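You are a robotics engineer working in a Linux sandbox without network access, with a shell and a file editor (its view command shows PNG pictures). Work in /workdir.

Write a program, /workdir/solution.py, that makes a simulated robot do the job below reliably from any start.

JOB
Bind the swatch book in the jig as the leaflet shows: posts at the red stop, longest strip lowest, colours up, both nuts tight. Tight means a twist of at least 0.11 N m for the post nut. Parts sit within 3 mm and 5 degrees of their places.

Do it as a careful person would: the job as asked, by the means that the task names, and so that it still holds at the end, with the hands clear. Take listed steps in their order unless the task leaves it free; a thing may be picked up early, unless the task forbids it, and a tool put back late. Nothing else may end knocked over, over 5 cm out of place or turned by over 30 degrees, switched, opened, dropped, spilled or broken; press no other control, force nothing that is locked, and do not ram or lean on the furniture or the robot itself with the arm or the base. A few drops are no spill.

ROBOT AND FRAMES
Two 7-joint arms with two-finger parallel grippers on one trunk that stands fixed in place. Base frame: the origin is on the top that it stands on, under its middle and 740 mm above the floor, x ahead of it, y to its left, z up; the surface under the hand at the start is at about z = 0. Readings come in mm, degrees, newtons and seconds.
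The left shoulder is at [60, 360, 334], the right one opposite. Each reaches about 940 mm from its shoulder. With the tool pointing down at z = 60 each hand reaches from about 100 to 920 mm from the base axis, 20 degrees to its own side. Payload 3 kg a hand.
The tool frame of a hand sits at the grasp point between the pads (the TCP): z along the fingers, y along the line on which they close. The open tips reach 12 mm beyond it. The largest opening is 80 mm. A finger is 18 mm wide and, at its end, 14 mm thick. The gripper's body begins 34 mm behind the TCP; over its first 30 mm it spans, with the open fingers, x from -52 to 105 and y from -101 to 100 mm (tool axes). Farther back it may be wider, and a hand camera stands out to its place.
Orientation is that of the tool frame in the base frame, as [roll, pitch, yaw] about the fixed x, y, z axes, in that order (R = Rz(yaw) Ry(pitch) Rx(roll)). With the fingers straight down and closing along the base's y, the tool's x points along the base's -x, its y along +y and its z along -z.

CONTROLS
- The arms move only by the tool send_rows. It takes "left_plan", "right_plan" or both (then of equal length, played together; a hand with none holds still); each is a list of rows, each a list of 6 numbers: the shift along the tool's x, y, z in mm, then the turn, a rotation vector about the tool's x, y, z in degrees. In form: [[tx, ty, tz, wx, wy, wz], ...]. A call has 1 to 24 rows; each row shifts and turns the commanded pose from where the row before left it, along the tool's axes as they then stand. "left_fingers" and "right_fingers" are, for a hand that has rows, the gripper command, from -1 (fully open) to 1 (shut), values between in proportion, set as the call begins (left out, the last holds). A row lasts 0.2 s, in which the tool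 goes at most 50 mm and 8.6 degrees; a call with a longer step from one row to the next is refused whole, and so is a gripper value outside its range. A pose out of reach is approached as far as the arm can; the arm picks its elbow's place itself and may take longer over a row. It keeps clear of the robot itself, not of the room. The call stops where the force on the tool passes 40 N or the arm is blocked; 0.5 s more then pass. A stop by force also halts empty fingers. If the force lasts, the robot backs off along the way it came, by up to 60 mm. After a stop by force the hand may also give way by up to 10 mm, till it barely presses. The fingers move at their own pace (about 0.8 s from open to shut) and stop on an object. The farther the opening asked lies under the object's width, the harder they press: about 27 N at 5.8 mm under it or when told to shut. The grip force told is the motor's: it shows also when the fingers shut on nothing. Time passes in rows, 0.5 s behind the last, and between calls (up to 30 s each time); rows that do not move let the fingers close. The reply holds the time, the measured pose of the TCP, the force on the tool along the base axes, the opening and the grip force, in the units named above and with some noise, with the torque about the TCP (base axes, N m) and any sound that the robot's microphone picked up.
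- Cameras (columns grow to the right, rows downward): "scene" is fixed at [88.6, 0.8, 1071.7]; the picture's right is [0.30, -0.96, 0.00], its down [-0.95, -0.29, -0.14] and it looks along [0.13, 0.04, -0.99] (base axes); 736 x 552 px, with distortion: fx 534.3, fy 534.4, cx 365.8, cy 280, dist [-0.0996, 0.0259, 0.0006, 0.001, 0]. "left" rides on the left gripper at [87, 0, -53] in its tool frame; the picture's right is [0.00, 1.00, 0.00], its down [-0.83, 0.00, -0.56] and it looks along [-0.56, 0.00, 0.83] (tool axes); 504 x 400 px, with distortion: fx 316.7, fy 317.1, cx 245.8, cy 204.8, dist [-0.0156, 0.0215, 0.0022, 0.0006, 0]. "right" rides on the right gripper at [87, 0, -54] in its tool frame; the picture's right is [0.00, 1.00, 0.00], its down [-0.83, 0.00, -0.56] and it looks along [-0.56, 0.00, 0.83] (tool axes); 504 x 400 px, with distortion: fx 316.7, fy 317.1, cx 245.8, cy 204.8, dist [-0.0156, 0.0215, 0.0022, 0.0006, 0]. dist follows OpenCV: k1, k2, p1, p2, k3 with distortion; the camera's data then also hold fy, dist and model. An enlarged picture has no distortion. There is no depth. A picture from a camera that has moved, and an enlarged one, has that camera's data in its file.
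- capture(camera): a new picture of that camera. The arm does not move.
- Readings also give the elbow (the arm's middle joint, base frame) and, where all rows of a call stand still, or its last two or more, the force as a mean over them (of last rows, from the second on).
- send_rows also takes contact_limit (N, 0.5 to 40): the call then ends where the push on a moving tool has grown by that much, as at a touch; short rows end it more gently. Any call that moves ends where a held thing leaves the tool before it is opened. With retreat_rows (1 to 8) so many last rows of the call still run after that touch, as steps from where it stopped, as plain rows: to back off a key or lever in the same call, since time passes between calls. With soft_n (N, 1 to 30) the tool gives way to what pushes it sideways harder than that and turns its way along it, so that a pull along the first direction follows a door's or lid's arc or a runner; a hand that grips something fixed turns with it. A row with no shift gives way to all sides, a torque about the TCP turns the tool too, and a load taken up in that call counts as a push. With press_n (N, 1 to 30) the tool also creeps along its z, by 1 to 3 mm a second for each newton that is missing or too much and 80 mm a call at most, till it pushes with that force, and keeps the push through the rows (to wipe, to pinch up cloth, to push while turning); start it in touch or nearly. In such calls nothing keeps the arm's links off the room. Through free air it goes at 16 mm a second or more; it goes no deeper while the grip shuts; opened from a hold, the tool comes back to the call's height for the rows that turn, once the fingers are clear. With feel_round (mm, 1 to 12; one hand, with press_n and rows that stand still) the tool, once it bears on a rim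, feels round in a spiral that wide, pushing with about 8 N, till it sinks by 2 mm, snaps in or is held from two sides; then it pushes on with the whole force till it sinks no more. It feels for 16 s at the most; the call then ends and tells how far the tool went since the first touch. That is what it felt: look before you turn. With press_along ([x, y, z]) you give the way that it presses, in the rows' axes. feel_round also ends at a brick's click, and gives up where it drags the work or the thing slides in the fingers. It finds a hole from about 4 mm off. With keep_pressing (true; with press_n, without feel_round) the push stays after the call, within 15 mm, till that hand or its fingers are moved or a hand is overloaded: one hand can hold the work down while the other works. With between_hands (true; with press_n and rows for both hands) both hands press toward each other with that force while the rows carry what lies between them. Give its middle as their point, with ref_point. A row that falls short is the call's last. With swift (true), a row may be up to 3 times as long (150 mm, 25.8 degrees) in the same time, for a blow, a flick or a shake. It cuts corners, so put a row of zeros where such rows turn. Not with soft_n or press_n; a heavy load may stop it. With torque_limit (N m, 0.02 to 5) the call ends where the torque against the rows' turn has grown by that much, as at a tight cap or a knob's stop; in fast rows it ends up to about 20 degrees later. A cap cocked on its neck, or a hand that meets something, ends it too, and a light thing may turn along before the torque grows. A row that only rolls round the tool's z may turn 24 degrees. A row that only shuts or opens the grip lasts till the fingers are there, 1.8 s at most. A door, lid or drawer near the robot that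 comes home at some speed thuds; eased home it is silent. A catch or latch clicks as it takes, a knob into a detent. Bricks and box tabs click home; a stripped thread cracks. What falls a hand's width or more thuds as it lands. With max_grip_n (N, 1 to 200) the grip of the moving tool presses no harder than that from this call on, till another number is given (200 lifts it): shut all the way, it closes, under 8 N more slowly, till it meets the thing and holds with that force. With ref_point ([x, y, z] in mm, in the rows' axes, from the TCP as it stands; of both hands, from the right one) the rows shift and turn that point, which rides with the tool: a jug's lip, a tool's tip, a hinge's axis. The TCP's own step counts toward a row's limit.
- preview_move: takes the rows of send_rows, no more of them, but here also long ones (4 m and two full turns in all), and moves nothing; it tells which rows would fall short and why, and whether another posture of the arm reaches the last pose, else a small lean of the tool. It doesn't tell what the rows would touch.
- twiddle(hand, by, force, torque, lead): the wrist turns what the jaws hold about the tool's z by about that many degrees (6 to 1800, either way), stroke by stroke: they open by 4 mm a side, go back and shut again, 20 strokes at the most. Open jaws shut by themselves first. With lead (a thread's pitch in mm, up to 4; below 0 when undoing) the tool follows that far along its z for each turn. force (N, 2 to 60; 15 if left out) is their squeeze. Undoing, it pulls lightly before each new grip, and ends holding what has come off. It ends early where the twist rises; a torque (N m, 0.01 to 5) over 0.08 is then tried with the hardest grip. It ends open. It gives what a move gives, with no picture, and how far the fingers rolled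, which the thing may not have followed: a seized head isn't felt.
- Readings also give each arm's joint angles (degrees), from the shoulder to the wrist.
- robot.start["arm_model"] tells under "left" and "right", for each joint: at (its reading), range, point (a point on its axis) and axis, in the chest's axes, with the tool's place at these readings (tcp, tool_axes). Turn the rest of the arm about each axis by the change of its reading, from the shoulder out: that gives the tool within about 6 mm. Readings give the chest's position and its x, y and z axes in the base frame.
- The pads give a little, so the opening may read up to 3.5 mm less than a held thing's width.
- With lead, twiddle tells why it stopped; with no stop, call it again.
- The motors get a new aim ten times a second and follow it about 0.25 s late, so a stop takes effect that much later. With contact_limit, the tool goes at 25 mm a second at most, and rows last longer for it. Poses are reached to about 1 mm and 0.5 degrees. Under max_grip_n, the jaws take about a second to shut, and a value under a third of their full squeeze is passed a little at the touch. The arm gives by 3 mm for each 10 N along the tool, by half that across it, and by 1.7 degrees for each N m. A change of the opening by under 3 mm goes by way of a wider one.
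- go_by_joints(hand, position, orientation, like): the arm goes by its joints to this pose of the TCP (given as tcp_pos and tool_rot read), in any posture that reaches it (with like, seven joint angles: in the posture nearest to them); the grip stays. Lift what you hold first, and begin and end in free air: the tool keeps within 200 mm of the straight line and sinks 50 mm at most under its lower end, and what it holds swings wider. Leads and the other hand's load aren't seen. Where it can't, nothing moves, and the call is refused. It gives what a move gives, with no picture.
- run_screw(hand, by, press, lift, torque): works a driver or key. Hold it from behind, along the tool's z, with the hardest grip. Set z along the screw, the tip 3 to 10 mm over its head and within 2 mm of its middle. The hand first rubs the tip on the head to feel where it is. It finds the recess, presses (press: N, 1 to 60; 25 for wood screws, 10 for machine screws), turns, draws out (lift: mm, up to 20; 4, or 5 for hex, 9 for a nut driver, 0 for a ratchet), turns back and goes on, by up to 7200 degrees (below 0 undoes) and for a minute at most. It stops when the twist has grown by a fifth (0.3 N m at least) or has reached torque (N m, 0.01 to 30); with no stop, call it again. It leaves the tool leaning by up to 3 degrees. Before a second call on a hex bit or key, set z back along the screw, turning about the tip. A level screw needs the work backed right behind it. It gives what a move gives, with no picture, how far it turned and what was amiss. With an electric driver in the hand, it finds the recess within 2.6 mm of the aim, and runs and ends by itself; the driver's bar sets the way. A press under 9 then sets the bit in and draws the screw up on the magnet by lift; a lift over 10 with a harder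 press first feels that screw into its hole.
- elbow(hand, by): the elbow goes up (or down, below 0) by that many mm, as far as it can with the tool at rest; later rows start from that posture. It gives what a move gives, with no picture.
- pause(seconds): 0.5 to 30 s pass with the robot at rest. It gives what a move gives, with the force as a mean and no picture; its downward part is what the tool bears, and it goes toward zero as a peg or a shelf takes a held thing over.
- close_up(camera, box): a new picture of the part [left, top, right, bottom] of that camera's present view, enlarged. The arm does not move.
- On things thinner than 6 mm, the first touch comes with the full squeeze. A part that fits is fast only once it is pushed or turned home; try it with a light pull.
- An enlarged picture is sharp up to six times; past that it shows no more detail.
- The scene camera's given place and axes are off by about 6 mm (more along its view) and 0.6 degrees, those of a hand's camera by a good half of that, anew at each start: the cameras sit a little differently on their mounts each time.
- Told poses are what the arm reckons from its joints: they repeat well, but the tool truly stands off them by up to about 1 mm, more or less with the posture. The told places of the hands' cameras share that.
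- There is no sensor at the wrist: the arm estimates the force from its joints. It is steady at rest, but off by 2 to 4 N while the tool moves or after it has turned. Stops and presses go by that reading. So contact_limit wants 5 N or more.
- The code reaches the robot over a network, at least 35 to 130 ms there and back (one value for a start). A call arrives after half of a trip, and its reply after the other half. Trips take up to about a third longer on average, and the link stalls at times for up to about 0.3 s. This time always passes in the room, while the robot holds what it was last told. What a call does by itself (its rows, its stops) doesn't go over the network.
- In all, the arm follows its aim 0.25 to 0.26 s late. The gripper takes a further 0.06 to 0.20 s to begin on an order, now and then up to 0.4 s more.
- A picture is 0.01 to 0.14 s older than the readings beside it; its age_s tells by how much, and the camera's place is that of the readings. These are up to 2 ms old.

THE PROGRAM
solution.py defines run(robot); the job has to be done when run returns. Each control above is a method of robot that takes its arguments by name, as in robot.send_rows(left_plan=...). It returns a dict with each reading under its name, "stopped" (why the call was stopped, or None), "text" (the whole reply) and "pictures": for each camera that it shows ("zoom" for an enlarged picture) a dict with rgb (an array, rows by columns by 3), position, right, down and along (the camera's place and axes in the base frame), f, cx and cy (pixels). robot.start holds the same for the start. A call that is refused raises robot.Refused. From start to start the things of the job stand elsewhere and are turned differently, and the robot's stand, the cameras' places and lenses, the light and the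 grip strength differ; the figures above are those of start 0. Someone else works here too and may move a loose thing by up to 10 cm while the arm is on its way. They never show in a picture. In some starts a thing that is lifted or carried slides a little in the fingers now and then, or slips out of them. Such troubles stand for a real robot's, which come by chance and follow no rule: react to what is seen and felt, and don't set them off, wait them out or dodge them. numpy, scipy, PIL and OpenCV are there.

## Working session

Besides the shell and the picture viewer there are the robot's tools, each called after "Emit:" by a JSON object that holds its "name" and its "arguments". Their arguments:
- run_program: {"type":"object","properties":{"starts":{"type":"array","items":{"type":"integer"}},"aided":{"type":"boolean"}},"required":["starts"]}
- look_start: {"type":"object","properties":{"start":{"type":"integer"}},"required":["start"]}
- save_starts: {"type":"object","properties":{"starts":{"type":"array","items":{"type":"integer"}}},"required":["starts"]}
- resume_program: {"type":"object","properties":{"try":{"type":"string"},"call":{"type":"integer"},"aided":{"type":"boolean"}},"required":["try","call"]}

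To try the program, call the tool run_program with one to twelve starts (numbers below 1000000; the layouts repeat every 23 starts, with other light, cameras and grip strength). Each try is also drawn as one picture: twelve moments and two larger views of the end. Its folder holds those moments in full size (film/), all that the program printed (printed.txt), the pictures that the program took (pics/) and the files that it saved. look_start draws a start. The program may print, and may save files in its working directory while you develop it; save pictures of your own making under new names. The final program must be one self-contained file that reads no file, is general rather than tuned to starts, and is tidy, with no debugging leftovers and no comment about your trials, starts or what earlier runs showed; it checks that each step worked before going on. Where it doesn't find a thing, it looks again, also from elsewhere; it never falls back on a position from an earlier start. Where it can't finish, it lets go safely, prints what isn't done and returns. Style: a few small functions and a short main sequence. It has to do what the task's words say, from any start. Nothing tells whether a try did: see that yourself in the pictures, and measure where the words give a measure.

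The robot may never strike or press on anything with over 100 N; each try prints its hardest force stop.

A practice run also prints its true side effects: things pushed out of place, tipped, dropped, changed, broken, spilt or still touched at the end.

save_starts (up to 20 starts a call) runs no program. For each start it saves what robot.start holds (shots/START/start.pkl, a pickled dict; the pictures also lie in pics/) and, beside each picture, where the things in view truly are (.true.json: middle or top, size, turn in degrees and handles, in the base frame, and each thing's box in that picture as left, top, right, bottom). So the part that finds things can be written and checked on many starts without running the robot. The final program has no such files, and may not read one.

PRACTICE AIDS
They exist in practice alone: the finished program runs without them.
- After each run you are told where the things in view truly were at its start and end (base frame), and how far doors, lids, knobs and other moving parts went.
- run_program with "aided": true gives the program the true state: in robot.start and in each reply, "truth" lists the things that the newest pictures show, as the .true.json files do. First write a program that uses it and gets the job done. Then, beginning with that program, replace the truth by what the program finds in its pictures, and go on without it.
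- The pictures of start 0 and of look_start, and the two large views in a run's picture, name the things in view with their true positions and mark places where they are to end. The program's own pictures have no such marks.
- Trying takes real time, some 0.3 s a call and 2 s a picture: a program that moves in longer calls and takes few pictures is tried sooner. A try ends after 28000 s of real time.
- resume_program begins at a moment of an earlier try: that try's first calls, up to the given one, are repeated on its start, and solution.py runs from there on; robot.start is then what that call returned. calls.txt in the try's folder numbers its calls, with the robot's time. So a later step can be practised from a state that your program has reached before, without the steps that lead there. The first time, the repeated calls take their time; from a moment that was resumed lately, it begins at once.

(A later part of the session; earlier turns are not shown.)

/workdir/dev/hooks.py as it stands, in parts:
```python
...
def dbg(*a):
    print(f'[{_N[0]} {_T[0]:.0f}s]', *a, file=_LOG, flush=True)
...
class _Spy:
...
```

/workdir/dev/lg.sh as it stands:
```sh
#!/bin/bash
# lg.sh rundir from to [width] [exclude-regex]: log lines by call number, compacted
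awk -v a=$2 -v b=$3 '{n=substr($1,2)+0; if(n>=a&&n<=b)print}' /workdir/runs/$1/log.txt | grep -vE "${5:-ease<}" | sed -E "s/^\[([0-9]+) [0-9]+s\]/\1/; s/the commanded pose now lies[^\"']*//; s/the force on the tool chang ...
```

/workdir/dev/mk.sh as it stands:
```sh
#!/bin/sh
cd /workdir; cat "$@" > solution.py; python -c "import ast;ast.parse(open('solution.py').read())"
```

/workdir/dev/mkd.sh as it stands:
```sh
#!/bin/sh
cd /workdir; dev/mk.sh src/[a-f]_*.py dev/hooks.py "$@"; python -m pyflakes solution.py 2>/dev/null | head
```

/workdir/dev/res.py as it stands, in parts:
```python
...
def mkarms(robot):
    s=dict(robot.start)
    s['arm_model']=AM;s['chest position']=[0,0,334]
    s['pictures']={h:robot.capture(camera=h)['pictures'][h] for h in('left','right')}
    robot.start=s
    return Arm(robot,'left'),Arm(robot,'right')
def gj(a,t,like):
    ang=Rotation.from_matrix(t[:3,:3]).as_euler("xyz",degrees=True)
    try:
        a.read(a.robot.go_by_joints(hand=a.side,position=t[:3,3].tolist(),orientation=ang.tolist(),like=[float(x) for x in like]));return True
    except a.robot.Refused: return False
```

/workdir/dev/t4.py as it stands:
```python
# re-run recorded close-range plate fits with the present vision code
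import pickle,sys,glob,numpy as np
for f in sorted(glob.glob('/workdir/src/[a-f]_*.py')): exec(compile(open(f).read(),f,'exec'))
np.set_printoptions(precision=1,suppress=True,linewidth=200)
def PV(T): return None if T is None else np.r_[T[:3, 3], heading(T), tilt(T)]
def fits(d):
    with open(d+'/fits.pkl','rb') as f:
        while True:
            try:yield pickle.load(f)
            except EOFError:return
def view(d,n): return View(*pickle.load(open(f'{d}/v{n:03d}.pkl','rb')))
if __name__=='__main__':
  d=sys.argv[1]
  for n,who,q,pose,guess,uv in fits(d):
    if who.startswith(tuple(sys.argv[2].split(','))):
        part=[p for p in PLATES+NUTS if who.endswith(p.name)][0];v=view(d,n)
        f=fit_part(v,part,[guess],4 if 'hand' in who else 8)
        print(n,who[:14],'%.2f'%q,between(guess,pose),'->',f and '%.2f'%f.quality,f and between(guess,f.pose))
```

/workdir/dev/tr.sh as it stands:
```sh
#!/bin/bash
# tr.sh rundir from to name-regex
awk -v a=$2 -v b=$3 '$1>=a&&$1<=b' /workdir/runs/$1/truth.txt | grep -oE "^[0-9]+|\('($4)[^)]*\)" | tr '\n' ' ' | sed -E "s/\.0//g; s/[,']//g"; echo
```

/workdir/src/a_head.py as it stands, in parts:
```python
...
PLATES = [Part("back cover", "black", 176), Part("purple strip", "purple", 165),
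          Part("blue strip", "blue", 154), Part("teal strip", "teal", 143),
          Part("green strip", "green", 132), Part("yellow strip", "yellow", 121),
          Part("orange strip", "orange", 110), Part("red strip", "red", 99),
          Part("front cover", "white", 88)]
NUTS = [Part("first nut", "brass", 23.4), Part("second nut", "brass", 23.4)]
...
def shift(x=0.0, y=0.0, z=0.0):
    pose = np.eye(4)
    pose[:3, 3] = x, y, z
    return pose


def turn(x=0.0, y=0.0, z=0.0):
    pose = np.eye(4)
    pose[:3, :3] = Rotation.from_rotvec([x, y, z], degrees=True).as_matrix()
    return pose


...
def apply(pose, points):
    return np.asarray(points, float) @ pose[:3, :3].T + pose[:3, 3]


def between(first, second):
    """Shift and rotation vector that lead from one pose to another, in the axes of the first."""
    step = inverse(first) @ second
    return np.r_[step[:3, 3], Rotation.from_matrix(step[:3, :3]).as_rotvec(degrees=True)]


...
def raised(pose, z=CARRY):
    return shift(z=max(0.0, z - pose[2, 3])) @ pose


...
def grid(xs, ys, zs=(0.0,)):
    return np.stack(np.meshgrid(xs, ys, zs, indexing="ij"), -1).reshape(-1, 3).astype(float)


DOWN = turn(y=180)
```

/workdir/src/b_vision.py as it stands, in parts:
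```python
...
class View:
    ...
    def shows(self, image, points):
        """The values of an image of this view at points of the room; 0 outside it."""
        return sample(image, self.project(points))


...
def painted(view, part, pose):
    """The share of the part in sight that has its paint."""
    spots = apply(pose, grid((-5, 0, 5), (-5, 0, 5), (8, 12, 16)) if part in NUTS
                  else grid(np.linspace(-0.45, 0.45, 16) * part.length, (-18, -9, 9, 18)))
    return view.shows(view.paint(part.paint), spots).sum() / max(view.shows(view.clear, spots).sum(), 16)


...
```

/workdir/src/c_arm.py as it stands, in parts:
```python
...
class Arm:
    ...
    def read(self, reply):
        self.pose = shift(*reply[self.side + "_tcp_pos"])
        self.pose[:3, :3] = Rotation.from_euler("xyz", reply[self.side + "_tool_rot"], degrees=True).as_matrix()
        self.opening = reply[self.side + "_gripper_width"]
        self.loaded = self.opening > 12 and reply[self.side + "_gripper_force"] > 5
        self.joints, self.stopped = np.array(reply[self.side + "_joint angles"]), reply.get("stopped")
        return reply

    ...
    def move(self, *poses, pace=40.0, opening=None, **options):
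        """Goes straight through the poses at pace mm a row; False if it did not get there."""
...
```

View /tmp/a.png

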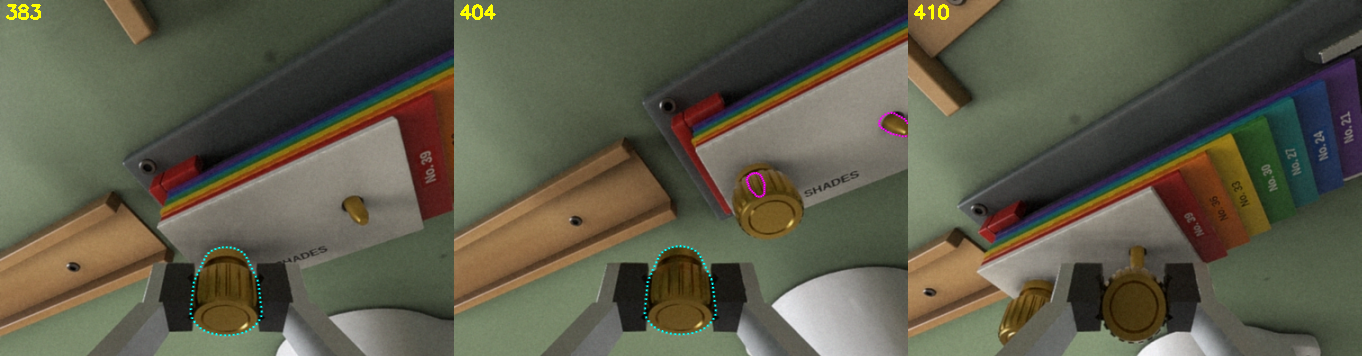

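```bash
cd /workdir && dev/lg.sh 018_start8 226 236 230 'choose|swing|search<'; dev/tr.sh 018_start8 226 236 colo121; dev/lg.sh 018_start8 266 276 230 'choose|swing|search<'; dev/lg.sh 018_start8 328 332 230 'choose|swing|search<';  dev/lg.sh 018_start8 353 360 230 'choose|swing|search<'; dev/lg.sh 018_start8 97 101 230; dev/lg.sh 018_start8 143 146 230 'choose'
```

```text
226 glide<change_posture l [286.0 90.7 134.2] [-179.9 0.1 27.3] w 48.9 q [61 -9 -12 165 -4 24 -100] [] 
232 glide<travel l [325.2 411.3 85.8] [-179.9 0.0 90.5] w 0.0 q [46 24 -70 154 -124 -28 16] [] 
233 >> look_at_book left-1 yellow strip -> None
234 deliver l [325.0 411.3 90.3] [-179.9 0.1 90.5] w 79.4 q [48 24 -72 154 -126 -29 17] [] 
235 FIT sight yellow strip view 235 [268.59 179.83 10.2 0.35 5.54] q 0.82 moved [1.72 -5.21 -4.87 -0.58 8.6 -179.7 ]
236 glide<change_posture l [220.0 553.3 124.7] [179.8 0.0 128.9] w 79.4 q [27 22 -91 157 -134 -32 24] [] 
233 (colo121 [238 39 13] -150 10) 235 (colo121 [238 39 13] -150 10) 
267 glide<change_posture l [286.3 91.2 134.8] [-179.8 0.0 27.2] w 48.9 q [84 -11 -38 164 -16 25 -92] [] 
273 glide<travel l [323.4 411.4 84.4] [-179.3 -0.2 90.2] w 48.9 q [46 25 -70 154 -125 -28 17] [] 
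274 FIT in_hand yellow strip view 274 [322.92 444.53 77.68 90.33 0.27] q 0.94 moved [0.06 0. 0.01 0.05 -0.1 -0.01]
274 FIT note_book view 274 [269.17 399.52 18.98 90.3 0. ] q 0.80 moved [-0.23 0.36 -0.02 0. 0. 0. ]
274 >> look_at_book left-1 yellow strip -> [33.11 -0.28 6.84 179.87 179.54]
275 ease<thread l [285.3 398.8 75.1] [-179.4 -0.2 90.1] w 48.9 q [46 18 -70 162 -125 -21 14] [ "stopped in row 4 (left hand): the arm was blocked (arm near the robot's body); the commanded pose is now the measured one"] STOP
275 >> thread left-1 yellow strip -> False
275 >> free_spot left-1 yellow strip -> [380. 560. 3. 90. 0.]
276 glide<travel l [380.9 526.8 21.5] [-179.7 -0.4 90.1] w 48.9 q [-2 35 -34 133 -132 -25 13] [] 
329 glide<travel l [323.9 411.5 86.0] [179.2 -0.1 90.1] w 49.1 q [46 23 -70 155 -124 -26 15] [] 
330 FIT in_hand orange strip view 330 [323.86 410.45 81.42 90.34 0.25] q 0.96 moved [-0.11 -0. -0.1 -0.14 0.19 0.03]
330 FIT note_book view 330 [269.36 399.14 19.13 90.37 0.01] q 0.70 moved [-0.62 -0.3 0.13 0. -0.01 0.09]
330 >> look_at_book left-1 orange strip -> [-1.05 -0.11 4.57 179.76 179.44]
331 ease<thread l [269.3 432.9 69.9] [179.7 -0.1 90.0] w 49.1 q [32 15 -67 164 -123 -17 0] [] 
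332 ease<thread l [269.2 433.0 69.8] [179.8 -0.1 90.0] w 49.1 q [32 16 -67 164 -123 -17 0] [ "stopped in row 1 (left hand): the arm was blocked (arm near the robot's body); the commanded pose is now the measured one"] STOP
332 >> thread left-1 orange strip -> False
332 >> free_spot left-1 orange strip -> [380. 540. 3. 90. 0.]
353 ease<thread l [269.8 440.4 75.1] [-179.9 0.1 90.7] w 48.9 q [16 12 -48 158 -147 -16 28] [] 
354 ease<thread l [269.5 441.1 71.0] [-179.8 0.0 90.7] w 48.9 q [14 12 -46 158 -145 -16 25] [] 
355 ease<thread l [268.7 440.6 69.7] [180.0 0.3 90.2] w 48.9 q [12 12 -44 159 -144 -15 23] [] 
356 ease<thread l [269.1 441.1 67.5] [-180.0 0.2 90.8] w 48.9 q [10 13 -43 159 -143 -15 22] [] 
357 thread<deliver l [269.4 441.1 59.5] [-179.7 -0.2 90.4] w 0.0 q [7 14 -40 159 -140 -13 19] {cl8} [ 'stopped in row 6 (left hand): the held thing left the tool; the commanded pose is now the measured one'] STOP
357 >> thread left-1 orange strip -> False
358 deliver l [269.2 441.2 89.9] [-179.9 -0.1 90.7] w 79.9 q [27 10 -57 158 -154 -19 36] [] 
359 FIT sight orange strip view 359 [377.27 542.26 2.8 -88.96 1.55] q 0.60 moved [0.97 1.99 -0.48 -1.48 2.25 -179.29]
359 FIT find_part orange strip view 359 [269.07 432.23 37.92 88.89 0.17] q 0.63 moved [7.1 1.68 8.92 -0.02 -0.17 4.89]
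359 FIT find_part orange strip view 359 [269.21 405.32 35.87 -90.03 3.58] q 0.59 moved [2.82 -1.71 6.87 -5.6 -0.47 179.87]
359 FIT find_part orange strip view 359 [269.07 432.34 38.1 88.92 0.22] q 0.67 moved [-2.66 0.93 -1.9 -0.02 -0.22 -1.08]
359 FIT find_part orange strip view 359 [268.85 406.84 39.57 -90.55 3.05] q 0.67 moved [-5.66 -1.35 -0.43 4.72 -0.74 179.4 ]
359 FIT find_part orange strip view 359 [269.07 432.45 38.29 88.94 0.29] q 0.73 moved [-10.05 -1.57 -13.71 -0. -0.29 -1.06]
359 FIT find_part orange strip view 359 [268.89 407.29 39.85 -90.63 3.06] q 0.63 moved [-12.71 -1.39 -12.15 4.67 -1.02 179.33]
359 >> bind orange strip -> None
359 ===== red strip
360 glide<travel l [184.4 495.5 90.7] [-179.8 0.2 64.7] w 79.9 q [17 5 -71 164 -164 -16 -5] ["SHORT: row 7 (row 7: the arm would meet the robot's body; short by 31.0 mm and 4.0 degrees)" ] 
97 pick<fetch l [220.9 771.5 19.6] [-179.3 -0.3 179.7] w 55.9 q [-63 24 -4 145 8 12 -75] {cl8} 
98 fingers<pick l [220.9 771.5 19.6] [-179.3 -0.3 179.7] w 49.1 q [-63 24 -4 145 8 12 -75] 
99 pick<fetch l [220.7 772.0 49.6] [-179.0 0.1 179.7] w 0.0 q [-62 19 -5 146 8 16 -75] ['stopped in row 3 (left hand): the held thing left the tool; the commanded pose is now the measured one'] STOP
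99 >> pick left0 blue strip -> None
99 >> choose blue strip -> (22.1 left0 (29.0 180 0 7 50.0 3.6))
100 glide<travel l [220.7 771.6 90.2] [-179.5 -0.1 179.7] w 79.7 q [-60 11 -8 148 4 21 -72] 
101 FIT sight blue strip view 101 [267.81 771.56 14.99 -179.78 0.2 ] q 0.98 moved [1.39 -0.02 0.22 -0.55 -0.03 0.48]
101 >> choose blue strip -> (20.0 left0 (85.0 180 0 7 50.0 2.0))
143 ease<pick l [254.7 624.7 35.5] [179.9 -0.6 -179.7] w 55.9 q [-52 12 -2 166 -4 2 -50] 
144 pick<fetch l [254.5 624.7 24.7] [179.9 -0.6 -179.8] w 55.9 q [-52 15 -2 165 -4 0 -50] {cl8} 
145 fingers<pick l [254.5 624.8 24.6] [179.9 -0.3 -179.8] w 48.9 q [-53 15 -1 165 -4 -1 -50] [ 'stopped in row 1 (left hand): the force on the tool passed its limit at 40 N (the readings are from after the stop); the commanded pos
146 fingers<pick l [254.5 624.9 24.6] [179.9 -0.3 -179.8] w 48.9 q [-53 15 -1 165 -4 -1 -50] [] 
```

```bash
cd /workdir && grep -c REFUSED runs/018_start8/log.txt; grep -n "" runs/018_start8/calls.txt | sed -n 330,334p; cat dev/kin.py | head -40
cat > dev/x6.py <<'E'
import re
def run(robot):
    robot=_Spy(robot)
    L,R=mkarms(robot);L.posture=-1;p=L.pose
    L.read(robot.elbow(hand='left',by=30))
    L.move(shift(z=-3)@p)
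    gj(L,p,[5,12,-30,158,-150,-15,L.joints[6]+25])
    L.move(shift(z=-3)@p);L.move(raised(p))
    for b in (20,55,85):
      for rel in (0,45,90,-45):
        t=lambda r,z:L.base@turn(z=b)@shift(r,0,z)@turn(z=180+rel)@DOWN
        if not L.move(t(240,90)):continue
        gj(L,L.pose,[-b+30,12,-35,158,-150,-15,L.joints[6]])
        for z in (90,50,14):
            a=between(L.pose,t(240,z));c=between(t(240,z),t(120,z))
            tx=robot._r.preview_move(left_plan=[a.tolist()]+[(c/12).tolist()]*12)['text']
            dbg('PV',b,rel,z,tx[:260])
E
dev/mkd.sh dev/res.py dev/x6.py
```

```text
32
330:330 526.1 s close_up
331:331 527.9 s send_rows
332:332 528.7 s send_rows
333:333 531.4 s send_rows
334:334 533.0 s send_rows
import pickle,numpy as np,sys
exec(open('/workdir/src/a_head.py').read())
from scipy.optimize import least_squares
np.set_printoptions(precision=1,suppress=True,linewidth=200)
S=pickle.load(open('/workdir/shots/0/start.pkl','rb'))
def model(side):
    m=S['arm_model'][side];c=np.array(S['chest position'])
    return dict(at=np.array(m['at']),rng=np.array(m['range']),p=np.array(m['point'])+c,a=np.array(m['axis']),tcp=np.array(m['tcp'])+c,R=np.array(m['tool_axes']).T)
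M={s:model(s) for s in('left','right')}
def fk(side,q,full=False):
    m=M[side];T=np.eye(4);P=[];A=[]
    for i in range(7):
        P.append(apply(T,m['p'][i]));A.append(T[:3,:3]@m['a'][i])
        T=T@shift(*m['p'][i])@turn(*(m['a'][i]/np.linalg.norm(m['a'][i])*(q[i]-m['at'][i])))@shift(*-m['p'][i])
    E=shift(*m['tcp']);E[:3,:3]=Rotation.from_matrix(m['R']).as_matrix()
    return (T@E,np.array(P),np.array(A)) if full else T@E
def jac(side,q):
    T,P,A=fk(side,q,True)
    return T,P,np.r_[(np.radians(np.cross(A,T[:3,3]-P))@T[:3,:3]).T,(A@T[:3,:3]).T]
def solve(side,q,goal,n=30):
    q=np.array(q,float)
    for _ in range(n):
        T,P,J=jac(side,q);e=between(T,goal)
        if abs(e).max()<1e-3:break
        d=np.linalg.pinv(J)@e;q+=d*min(1,15/abs(d).max())
    return q
def manifold(side,q,goal,step=12,n=90):
    q=solve(side,q,goal,100);last=None;out=[]
    for k in range(n):
        T,P,J=jac(side,q);v=np.linalg.svd(J)[2][-1]
        if (last is None and v[4]<0) or (last is not None and v@last<0):v=-v
        last=v;out.append((q.copy(),P));q=solve(side,q+step*v,goal)
    return out
def tool_at(x,y,z,yaw=0,lean=0): return shift(x,y,z)@turn(z=yaw)@DOWN@turn(y=lean)
if __name__=='__main__':
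    m=M['left'];print(m['at'],m['rng'].T,m['p'],m['a'],sep='\n');print(M['right']['rng'].T,M['right']['a'])
    print(fk('left',[-35,-61,113,170,108,58,-25])[:3,3])
    for goal in [tool_at(270,316,70,90)]:
        for q,P in manifold('left',[12,0,0,170,0,20,100],goal,20,36):print(q,'elbow',P[3],'wrist',P[5])
```

Emit:
{"name": "resume_program", "arguments": {"try": "runs/018_start8", "call": 332, "aided": true}}

```text
start 8: the program ran to its end; ended at 578 s after 67 calls; force stops 1, the hardest at 40 N; side effects: book orange is still touched; picture: runs/019_start8/film.png
truly, at the start (base frame, mm): back cover middle [412.0, 556.0, 19.0], turned 40.0 degrees; colour strip middle [304.0, 17.0, 13.0], turned 3.0 degrees; colour strip middle [274.0, 766.0, 14.0], turned 0.0 degrees; colour strip middle [270.0, 625.0, 14.0], turned 0.0 degrees; colour strip middle [270.0, 700.0, 14.0], turned 0.0 degrees; colour strip middle [270.0, 175.0, 14.0], turned 0.0 degrees; colour strip middle [270.0, 100.0, 14.0], turned 0.0 degrees; colour strip middle [152.0, 491.0, 2.0], turned 0.0 degrees; front cover middle [270.0, 250.0, 14.0], turned 0.0 degrees; post nut middle [369.0, 296.0, 12.0], turned -6.0 degrees; post nut middle [433.0, 149.0, 12.0], turned 125.0 degrees; green ink can middle [635.0, 70.0, 46.0], turned -87.0 degrees; orange ink can middle [645.0, -65.0, 46.0], turned -80.0 degrees; keeper bar middle [335.0, -110.0, 15.0], turned 0.0 degrees; thumb nut middle [400.0, -190.0, 13.0], turned 180.0 degrees; thumb nut middle [400.0, -258.0, 13.0], turned 180.0 degrees
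truly, at the end (base frame, mm): back cover middle [269.0, 400.0, 35.0], turned -90.0 degrees; colour strip middle [270.0, 406.0, 22.0], turned -89.0 degrees; colour strip middle [270.0, 411.0, 25.0], turned -90.0 degrees; colour strip middle [269.0, 416.0, 28.0], turned -90.0 degrees; colour strip middle [269.0, 422.0, 31.0], turned -90.0 degrees; colour strip middle [270.0, 427.0, 34.0], turned -90.0 degrees; colour strip middle [80.0, 599.0, 77.0], turned -140.0 degrees; colour strip middle [152.0, 491.0, 2.0], turned 0.0 degrees; post nut middle [369.0, 296.0, 12.0], turned -6.0 degrees; post nut middle [433.0, 149.0, 12.0], turned 125.0 degrees; rubber wheel middle [403.0, -591.0, 22.0], turned -90.0 degrees; brush wheel middle [403.0, -511.0, 22.0], turned -90.0 degrees
```

```bash
cd /workdir && dev/lg.sh 019_start8 0 100 250 | cut -c1-250
```

```text
3 _run_code<_run_module_as_main l [269.1 433.1 69.9] [179.8 -0.1 90.0] w 49.1 q [32 16 -67 164 -123 -17 0] {'by': 30} ['SHORT: row 1' ] 
4 _run_code l [269.6 432.9 67.2] [179.8 -0.1 90.0] w 49.1 q [30 16 -65 164 -122 -17 -2] [] 
5 gj<_run_code l [269.1 432.8 69.6] [179.8 0.1 90.1] w 49.1 q [10 12 -40 159 -148 -14 30] [] 
6 _run_code l [269.8 433.4 67.4] [179.8 0.0 90.1] w 49.1 q [9 12 -39 159 -147 -14 28] [] 
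7 _run_code l [268.3 432.4 88.9] [-179.9 -0.4 89.9] w 49.1 q [25 9 -51 158 -159 -18 44] [] 
8 _run_code l [285.4 442.6 90.5] [-180.0 -0.2 20.2] w 49.1 q [19 10 -46 155 -157 -19 -28] [] 
9 gj<_run_code l [285.4 442.5 90.6] [-180.0 -0.2 20.3] w 49.1 q [19 10 -46 155 -157 -19 -28] [] 
9 PV 20 0 90 left hand would fall short: row 7 8 9 10 11 12 13 (row 7: the arm would meet the robot's body; short by 4.0 mm and 0.0 degrees; no clear posture reaches the last pose from here)
9 PV 20 0 50 left hand would fall short: row 11 12 13 (row 11: the arm would meet the robot's body; short by 10.0 mm and 0.0 degrees; no clear posture reaches the last pose from here)
9 PV 20 0 14 left hand would fall short: row 11 12 13 (row 11: the arm would meet the robot's body; short by 12.0 mm and 0.0 degrees; no clear posture reaches the last pose from here)
10 _run_code l [285.9 442.4 90.0] [-179.9 -0.1 64.6] w 49.1 q [29 13 -59 156 -147 -20 5] [] 
11 gj<_run_code l [285.4 442.5 89.9] [180.0 -0.1 64.5] w 49.1 q [20 11 -48 155 -156 -19 14] [] 
11 PV 20 45 90 left hand would fall short: row 8 9 10 11 12 13 (row 8: the arm would meet the robot's body; short by 10.0 mm and 0.0 degrees; no clear posture reaches the last pose from here)
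11 PV 20 45 50 left hand would fall short: row 10 11 12 13 (row 10: the arm would meet the robot's body; short by 8.0 mm and 0.0 degrees; no clear posture reaches the last pose from here)
11 PV 20 45 14 left hand would fall short: row 10 11 12 13 (row 10: the arm would meet the robot's body; short by 8.0 mm and 0.0 degrees; no clear posture reaches the last pose from here)
12 _run_code l [285.7 441.5 90.3] [-179.9 0.0 109.8] w 49.1 q [32 14 -62 156 -145 -21 47] [] 
13 gj<_run_code l [285.7 441.6 90.4] [-179.6 0.0 109.9] w 49.1 q [20 11 -48 154 -155 -20 60] [] 
13 PV 20 90 90 left hand would fall short: row 6 7 8 9 10 11 12 13 (row 6: the arm would meet the robot's body; short by 10.0 mm and 0.0 degrees; no clear posture reaches the last pose from here)
13 PV 20 90 50 left hand would fall short: row 5 6 7 8 9 10 11 12 13 (row 5: the arm would meet the robot's body; short by 4.0 mm and 0.0 degrees; no clear posture reaches the last pose from here)
13 PV 20 90 14 left hand would fall short: row 5 6 7 8 9 10 11 12 13 (row 5: the arm would meet the robot's body; short by 4.0 mm and 0.0 degrees; no clear posture reaches the last pose from here)
14 _run_code l [285.8 441.4 90.0] [-179.7 -0.1 -25.1] w 48.9 q [20 10 -47 155 -157 -19 -74] [] 
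15 gj<_run_code l [285.8 441.3 90.0] [-179.7 -0.1 -24.9] w 48.9 q [20 10 -47 155 -156 -19 -74] [] 
15 PV 20 -45 90 left hand would fall short: row 7 8 9 10 11 12 13 (row 7: the arm would meet the robot's body; short by 4.0 mm and 0.0 degrees; no clear posture reaches the last pose from here)
15 PV 20 -45 50 left hand would fall short: row 8 9 10 11 12 13 (row 8: the arm would meet the robot's body; short by 5.0 mm and 0.0 degrees; no clear posture reaches the last pose from here)
15 PV 20 -45 14 left hand would fall short: row 8 9 10 11 12 13 (row 8: the arm would meet the robot's body; short by 6.0 mm and 0.0 degrees; no clear posture reaches the last pose from here)
16 _run_code l [198.1 557.0 90.4] [180.0 -0.3 54.7] w 48.9 q [1 15 -67 157 -140 -21 -50] [] 
17 gj<_run_code l [198.1 556.8 90.8] [179.9 -0.3 54.8] w 48.9 q [-9 12 -55 156 -150 -20 -37] [] 
17 PV 55 0 90 left hand would fall short: row 8 9 10 11 12 13 (row 8: the arm would meet the robot's body; short by 10.0 mm and 0.0 degrees; no clear posture reaches the last pose from here)
17 PV 55 0 50 left hand would fall short: row 11 12 13 (row 11: the arm would meet the robot's body; short by 6.0 mm and 0.0 degrees; no clear posture reaches the last pose from here; it does with the tool turned by [-25.0 17.0 0.0] degrees about the
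17 PV 55 0 14 left hand would fall short: row 11 12 13 (row 11: the arm would meet the robot's body; short by 6.0 mm and 0.0 degrees; no clear posture reaches the last pose from here; it does with the tool turned by [-25.0 17.0 0.0] degrees about the
18 _run_code l [197.7 556.9 90.1] [-180.0 -0.1 99.7] w 48.9 q [1 15 -68 158 -139 -22 -6] [] 
19 gj<_run_code l [197.8 556.6 90.3] [-179.8 0.0 99.8] w 48.9 q [-12 12 -51 155 -153 -20 12] [] 
19 PV 55 45 90 left hand would fall short: row 7 8 9 10 11 12 13 (row 7: the arm would meet the robot's body; short by 4.0 mm and 0.0 degrees; no clear posture reaches the last pose from here)
19 PV 55 45 50 left hand would fall short: row 11 12 13 (row 11: the arm would meet the robot's body; short by 10.0 mm and 0.0 degrees; no clear posture reaches the last pose from here)
19 PV 55 45 14 left hand would fall short: row 11 12 13 (row 11: the arm would meet the robot's body; short by 11.0 mm and 0.0 degrees; no clear posture reaches the last pose from here)
20 _run_code l [197.9 556.9 89.6] [179.9 -0.1 144.8] w 48.9 q [-1 14 -65 157 -142 -21 43] [] 
21 gj<_run_code l [197.6 556.7 89.5] [179.9 -0.1 144.8] w 48.9 q [-13 11 -50 155 -154 -20 57] [] 
21 PV 55 90 90 left hand would fall short: row 6 7 8 9 10 11 12 13 (row 6: the arm would meet the robot's body; short by 6.0 mm and 0.0 degrees; no clear posture reaches the last pose from here)
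21 PV 55 90 50 left hand would fall short: row 6 7 8 9 10 11 12 13 (row 6: the arm would meet the robot's body; short by 9.0 mm and 0.0 degrees; no clear posture reaches the last pose from here)
21 PV 55 90 14 left hand would fall short: row 6 7 8 9 10 11 12 13 (row 6: the arm would meet the robot's body; short by 9.0 mm and 0.0 degrees; no clear posture reaches the last pose from here)
22 _run_code l [197.5 557.1 89.8] [179.8 0.0 10.3] w 48.9 q [-15 11 -48 155 -154 -20 -77] [] 
23 gj<_run_code l [197.8 557.1 89.7] [179.9 0.0 10.3] w 48.9 q [-19 10 -43 154 -158 -19 -72] [] 
23 PV 55 -45 90 left hand would fall short: row 7 8 9 10 11 12 13 (row 7: the arm would meet the robot's body; short by 4.0 mm and 0.0 degrees; no clear posture reaches the last pose from here)
23 PV 55 -45 50 left hand would fall short: row 9 10 11 12 13 (row 9: the arm would meet the robot's body; short by 10.0 mm and 0.0 degrees; no clear posture reaches the last pose from here)
23 PV 55 -45 14 left hand would fall short: row 9 10 11 12 13 (row 9: the arm would meet the robot's body; short by 11.0 mm and 0.0 degrees; no clear posture reaches the last pose from here)
24 _run_code l [80.6 599.1 89.8] [-179.9 -0.2 84.9] w 48.9 q [-29 15 -67 157 -140 -21 -50] [] 
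25 gj<_run_code l [80.9 599.0 89.3] [-179.9 -0.3 84.9] w 48.9 q [-41 12 -53 156 -152 -19 -35] [] 
25 PV 85 0 90 left hand would fall short: row 7 8 9 10 11 12 13 (row 7: the arm would meet the robot's body; short by 4.0 mm and 0.0 degrees; no clear posture reaches the last pose from here)
25 PV 85 0 50 left hand would fall short: row 12 13 (row 12: the arm would meet the robot's body; short by 10.0 mm and 0.0 degrees; no clear posture reaches the last pose from here; it does with the tool turned by [-30.0 3.0 0.0] degrees about the ba
25 PV 85 0 14 left hand would fall short: row 11 12 13 (row 11: the arm would meet the robot's body; short by 4.0 mm and 0.0 degrees; no clear posture reaches the last pose from here; it does with the tool turned by [-30.0 3.0 0.0] degrees about the 
26 _run_code l [80.3 599.0 90.5] [-179.8 -0.2 130.1] w 48.9 q [-29 15 -67 157 -140 -22 -3] [] 
27 gj<_run_code l [79.9 598.5 90.1] [-179.8 -0.2 130.0] w 48.9 q [-42 11 -51 155 -154 -20 13] [] 
27 PV 85 45 90 left hand would fall short: row 8 9 10 11 12 13 (row 8: the arm would meet the robot's body; short by 10.0 mm and 0.0 degrees; no clear posture reaches the last pose from here)
27 PV 85 45 50 left hand would fall short: row 9 10 11 12 13 (row 9: the arm would meet the robot's body; short by 10.0 mm and 0.0 degrees; no clear posture reaches the last pose from here)
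27 PV 85 45 14 left hand would fall short: row 9 10 11 12 13 (row 9: the arm would meet the robot's body; short by 10.0 mm and 0.0 degrees; no clear posture reaches the last pose from here)
28 _run_code l [81.6 599.6 90.3] [179.9 0.3 174.8] w 48.9 q [-32 14 -64 157 -142 -21 43] [] 
29 gj<_run_code l [81.8 599.3 90.0] [179.9 0.3 174.8] w 48.9 q [-43 11 -50 155 -153 -20 56] [] 
29 PV 85 90 90 left hand would fall short: row 7 8 9 10 11 12 13 (row 7: the arm would meet the robot's body; short by 10.0 mm and 0.0 degrees; no clear posture reaches the last pose from here)
29 PV 85 90 50 left hand would fall short: row 6 7 8 9 10 11 12 13 (row 6: the arm would meet the robot's body; short by 5.0 mm and 0.0 degrees; no clear posture reaches the last pose from here)
29 PV 85 90 14 left hand would fall short: row 6 7 8 9 10 11 12 13 (row 6: the arm would meet the robot's body; short by 5.0 mm and 0.0 degrees; no clear posture reaches the last pose from here)
30 _run_code l [81.0 599.3 90.3] [-180.0 0.1 40.4] w 48.9 q [-46 11 -46 154 -156 -20 -74] [] 
31 gj<_run_code l [81.0 599.2 90.1] [-180.0 0.1 40.4] w 48.9 q [-46 11 -46 154 -156 -20 -74] [] 
31 PV 85 -45 90 left hand would fall short: row 7 8 9 10 11 12 13 (row 7: the arm would meet the robot's body; short by 4.0 mm and 0.0 degrees; no clear posture reaches the last pose from here)
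31 PV 85 -45 50 left hand would fall short: row 9 10 11 12 13 (row 9: the arm would meet the robot's body; short by 5.0 mm and 0.0 degrees; no clear posture reaches the last pose from here)
31 PV 85 -45 14 left hand would fall short: row 9 10 11 12 13 (row 9: the arm would meet the robot's body; short by 6.0 mm and 0.0 degrees; no clear posture reaches the last pose from here)
```

```bash
cd /workdir && cat > dev/t10.py <<'E'
exec(open('/workdir/dev/t4.py').read().split("if __name__")[0])
for d in sorted(glob.glob('/workdir/runs/01[58]_*'))+['/workdir/runs/017_start7']:
    S={k:[] for k in('orange','yellow','brass','wood')};jig=None;seen=set()
    for n,who,q,pose,guess,uv in fits(d):
        if who=='find_jig' and q>.6 and jig is None: jig=pose
        if n>420: break
        if (who.startswith(('sight','in_hand')) or (who.startswith('find_part') and n<12)) and q>.7 and any(k in who for k in('orange','yellow','nut')) and (n,who) not in seen:
            seen.add((n,who))
            part=[p for p in PLATES+NUTS if who.endswith(p.name)][0]
            v=view(d,n);pts=apply(pose,grid((-5,0,5),(-5,0,5),(8,12,16)) if part in NUTS else grid(np.linspace(-0.45, 0.45, 16) * part.length, (-18, -9, 9, 18)));ok=v.shows(v.clear,pts)>.9
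            if ok.sum()>8 and painted(v,part,pose)>.5:S[part.paint].append(np.median(v.shows(v.hsv,pts)[ok],0))
            if jig is not None and (part in NUTS):
                pts=apply(jig,grid([x for x in range(-390,390,4) if abs(x)>130],(-24,-10,0,10,24),[6])) if n>20 and '017' not in d else apply(jig,grid(range(-50,50,4),(-125,-120,-115),[6]))
                h=v.shows(v.hsv,pts)[v.shows(v.clear,pts)>.9];h=h[(h[:,0]>10)&(h[:,0]<50)&(h[:,1]>.25)]
                if len(h)>30:S['wood'].append(np.median(h,0))
    print(d[-10:],*['%s h%.0f-%.0f s%.2f-%.2f'%(k[:3],np.min(l,0)[0],np.max(l,0)[0],np.min(l,0)[1],np.max(l,0)[1]) for k,l in S.items() if l],sep=' | ')
E
python dev/t10.py; dev/lg.sh 018_start6 31 35 250 'choose|swing|FIT';dev/lg.sh 018_start6 60 63 250 'choose|swing|FIT'; dev/lg.sh 018_start7 173 194 150 'swing|search<|choose'
```

```text
015_start0 | ora h23-25 s0.69-0.84 | yel h47-48 s0.62-0.83 | bra h41-47 s0.58-0.78 | woo h32-35 s0.33-0.51
015_start2 | ora h22-24 s0.60-0.80 | yel h46-47 s0.61-0.79 | bra h40-45 s0.62-0.67
015_start3 | ora h22-23 s0.66-0.78 | yel h47-48 s0.69-0.79 | bra h32-42 s0.45-0.66 | woo h32-37 s0.36-0.40
015_start4 | ora h20-23 s0.62-0.80 | yel h46-47 s0.64-0.80 | bra h40-46 s0.57-0.81 | woo h32-33 s0.45-0.48
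015_start6 | ora h20-24 s0.61-0.80 | yel h45-47 s0.65-0.80 | bra h42-51 s0.49-0.69 | woo h30-30 s0.36-0.36
015_start8 | ora h21-23 s0.64-0.77 | yel h46-47 s0.62-0.75 | bra h41-47 s0.54-0.69 | woo h32-32 s0.45-0.45
018_start2 | ora h21-24 s0.60-0.83 | yel h45-47 s0.61-0.79 | bra h40-45 s0.62-0.67
018_start3 | ora h21-24 s0.67-0.82 | yel h46-48 s0.53-0.81 | bra h31-43 s0.46-0.71 | woo h31-32 s0.39-0.49
018_start4 | ora h21-23 s0.69-0.84 | yel h44-47 s0.64-0.80 | bra h27-52 s0.40-0.83 | woo h29-30 s0.45-0.48
018_start6 | ora h20-24 s0.61-0.80 | yel h45-47 s0.66-0.80 | bra h40-51 s0.48-0.83 | woo h31-37 s0.34-0.67
018_start7 | ora h19-24 s0.61-0.80 | yel h45-47 s0.60-0.79 | bra h31-50 s0.47-0.80 | woo h31-34 s0.36-0.51
018_start8 | ora h21-23 s0.65-0.82 | yel h46-47 s0.63-0.81 | bra h27-47 s0.53-0.74 | woo h37-37 s0.39-0.39
017_start7 | ora h22-24 s0.63-0.79 | yel h47-47 s0.66-0.79 | bra h39-50 s0.52-0.85 | woo h34-34 s0.38-0.38
32 glide<travel l [306.2 292.3 84.8] [-179.7 1.0 -180.0] w 56.9 q [-34 16 62 156 136 -21 -112] 
33 >> look_at_book left1 back cover -> [0.56 -46.07 22.84 -89.99 179.18]
34 ease<lay_in_jig l [272.2 343.9 55.2] [-179.8 0.5 -179.6] w 56.9 q [-24 12 46 166 123 -10 -102] 
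35 ease<lay_in_jig l [272.3 343.7 55.3] [-179.8 0.5 -179.6] w 56.9 q [-24 12 46 166 123 -10 -102] ["SHORT: row 1 (row 1: the arm would meet the robot's body; short by 5.0 mm and 0.0 degrees)"] 
35 >> lay_in_jig left1 back cover -> False
35 >> free_spot left1 back cover -> [380. 460. 3. 90. 0.]
60 lay_in_jig<deliver l [270.6 345.7 44.8] [-179.7 -0.2 179.9] w 56.9 q [-10 13 31 164 126 -8 -105] {cl8} 
61 lay_in_jig<deliver l [270.6 345.8 43.7] [-179.7 -0.2 -180.0] w 56.9 q [-8 13 29 164 125 -7 -105] {'press_n': 6} ["SHORT: row 1 (row 1: the arm would meet the robot's body; short by 0.0 mm and 0.0 degrees)"] 
62 lay_in_jig<deliver l [270.8 345.0 42.2] [-180.0 0.2 -179.6] w 56.9 q [0 13 23 165 125 -6 -103] {'press_n': 6} ["SHORT: row 7 (row 7: the arm would meet the robot's body; short by 0.0 mm and 0.0 degrees)"] 
62 >> lay_in_jig left1 back cover -> True
63 fingers<let_go l [271.2 345.1 41.8] [-179.8 0.2 -179.8] w 65.9 q [-1 13 23 165 125 -6 -103] 
173 FIT in_hand green strip view 173 [271.47 599.9 44.27 -179.6 0.5 ] q 0.85 moved [-0.65 0.34 -0.44 1.05 0.42 0.18]
173 >> pick left-1 green strip -> [-8.48 -0.08 5.62 -180. 179.29]
174 glide<travel l [326.7 310.2 83.3] [179.2 -0.3 90.0] w 0.0 q [49 16 -46 150 -147 -21 62] ['stopped in row 15 (left hand): the held thing left the t
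174 >> look_at_book left-1 green strip -> None
175 deliver l [326.8 310.3 89.6] [179.2 -0.2 89.9] w 79.9 q [51 15 -49 150 -149 -22 65] 
176 FIT sight green strip view 176 [270.82 599.94 15.01 -179.79 0.66] q 0.00 moved [0. 0. 0. -0. 0. 0.]
176 FIT find_part green strip view 176 [327.56 305.29 12.85 87.9 4.48] q 0.92 moved [2.79 -0.06 3.85 -4.47 -0.2 -2.09]
176 FIT find_part green strip view 176 [327.55 305.36 13.02 87.9 4.51] q 0.92 moved [-2.14 -0.05 -4.98 -4.51 -0.26 -2.09]
176 FIT find_part green strip view 176 [327.55 305.41 13.14 87.9 4.56] q 0.90 moved [-4.59 -0.05 -15.86 -4.55 -0.29 -2.08]
177 glide<change_posture l [218.2 552.5 126.4] [-179.9 0.0 129.0] w 79.9 q [24 13 -84 154 -151 -28 44] 
180 glide<travel l [240.1 672.1 299.5] [179.9 -0.2 -119.8] w 79.9 q [-73 -32 13 154 8 58 -6] 
181 glide<travel r [302.7 42.3 146.1] [-179.9 0.1 140.4] w 79.9 q [40 6 18 143 -4 31 101] 
182 glide<travel r [325.3 305.0 89.9] [-179.9 -0.1 147.9] w 79.9 q [56 48 15 85 -15 49 108] 
183 FIT sight green strip view 183 [327.31 305.72 13.39 87.67 3.68] q 0.94 moved [0.35 0.22 0.39 0.83 0.07 -0.24]
183 >> clearing green strip -> (green strip [-0.08 80. 0. -0. 0. ])
184 glide<travel r [364.7 -490.2 251.0] [179.8 -0.3 126.8] w 79.9 q [0 -36 -25 163 -18 52 44] 
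185 glide<travel r [242.0 -671.7 300.5] [179.9 0.1 120.4] w 79.9 q [-17 -41 -41 153 -28 63 23] 
186 glide<change_posture l [285.8 628.3 135.8] [-179.9 0.1 -117.1] w 79.9 q [-69 -10 21 165 9 24 7] 
189 glide<travel l [327.6 306.3 35.8] [179.9 -0.1 -122.2] w 15.8 q [-15 23 40 154 119 -16 -40] 
190 slide<make_room l [326.9 305.9 25.8] [179.9 0.0 -122.2] w 15.8 q [-8 23 33 154 116 -14 -35] {cl6} ["stopped in row 7 (left hand): LIMIT; "] STOP
191 slide<make_room l [326.5 367.9 26.9] [-179.8 0.0 -122.4] w 15.8 q [-20 22 33 157 110 -12 -42] {'press_n': 7} 
192 slide<make_room l [326.7 385.8 26.2] [-179.8 -0.1 -122.3] w 15.8 q [-24 22 34 157 110 -13 -45] {'press_n': 7} 
193 slide<make_room l [326.7 385.8 89.4] [180.0 0.1 -122.3] w 15.8 q [-60 20 66 154 132 -26 -72] 
193 >> slide green strip -> None
193 >> make_room green strip -> None
194 glide<travel l [328.3 409.5 89.9] [-176.4 0.0 -92.5] w 79.9 q [-60 15 60 154 140 -20 -56] 
```

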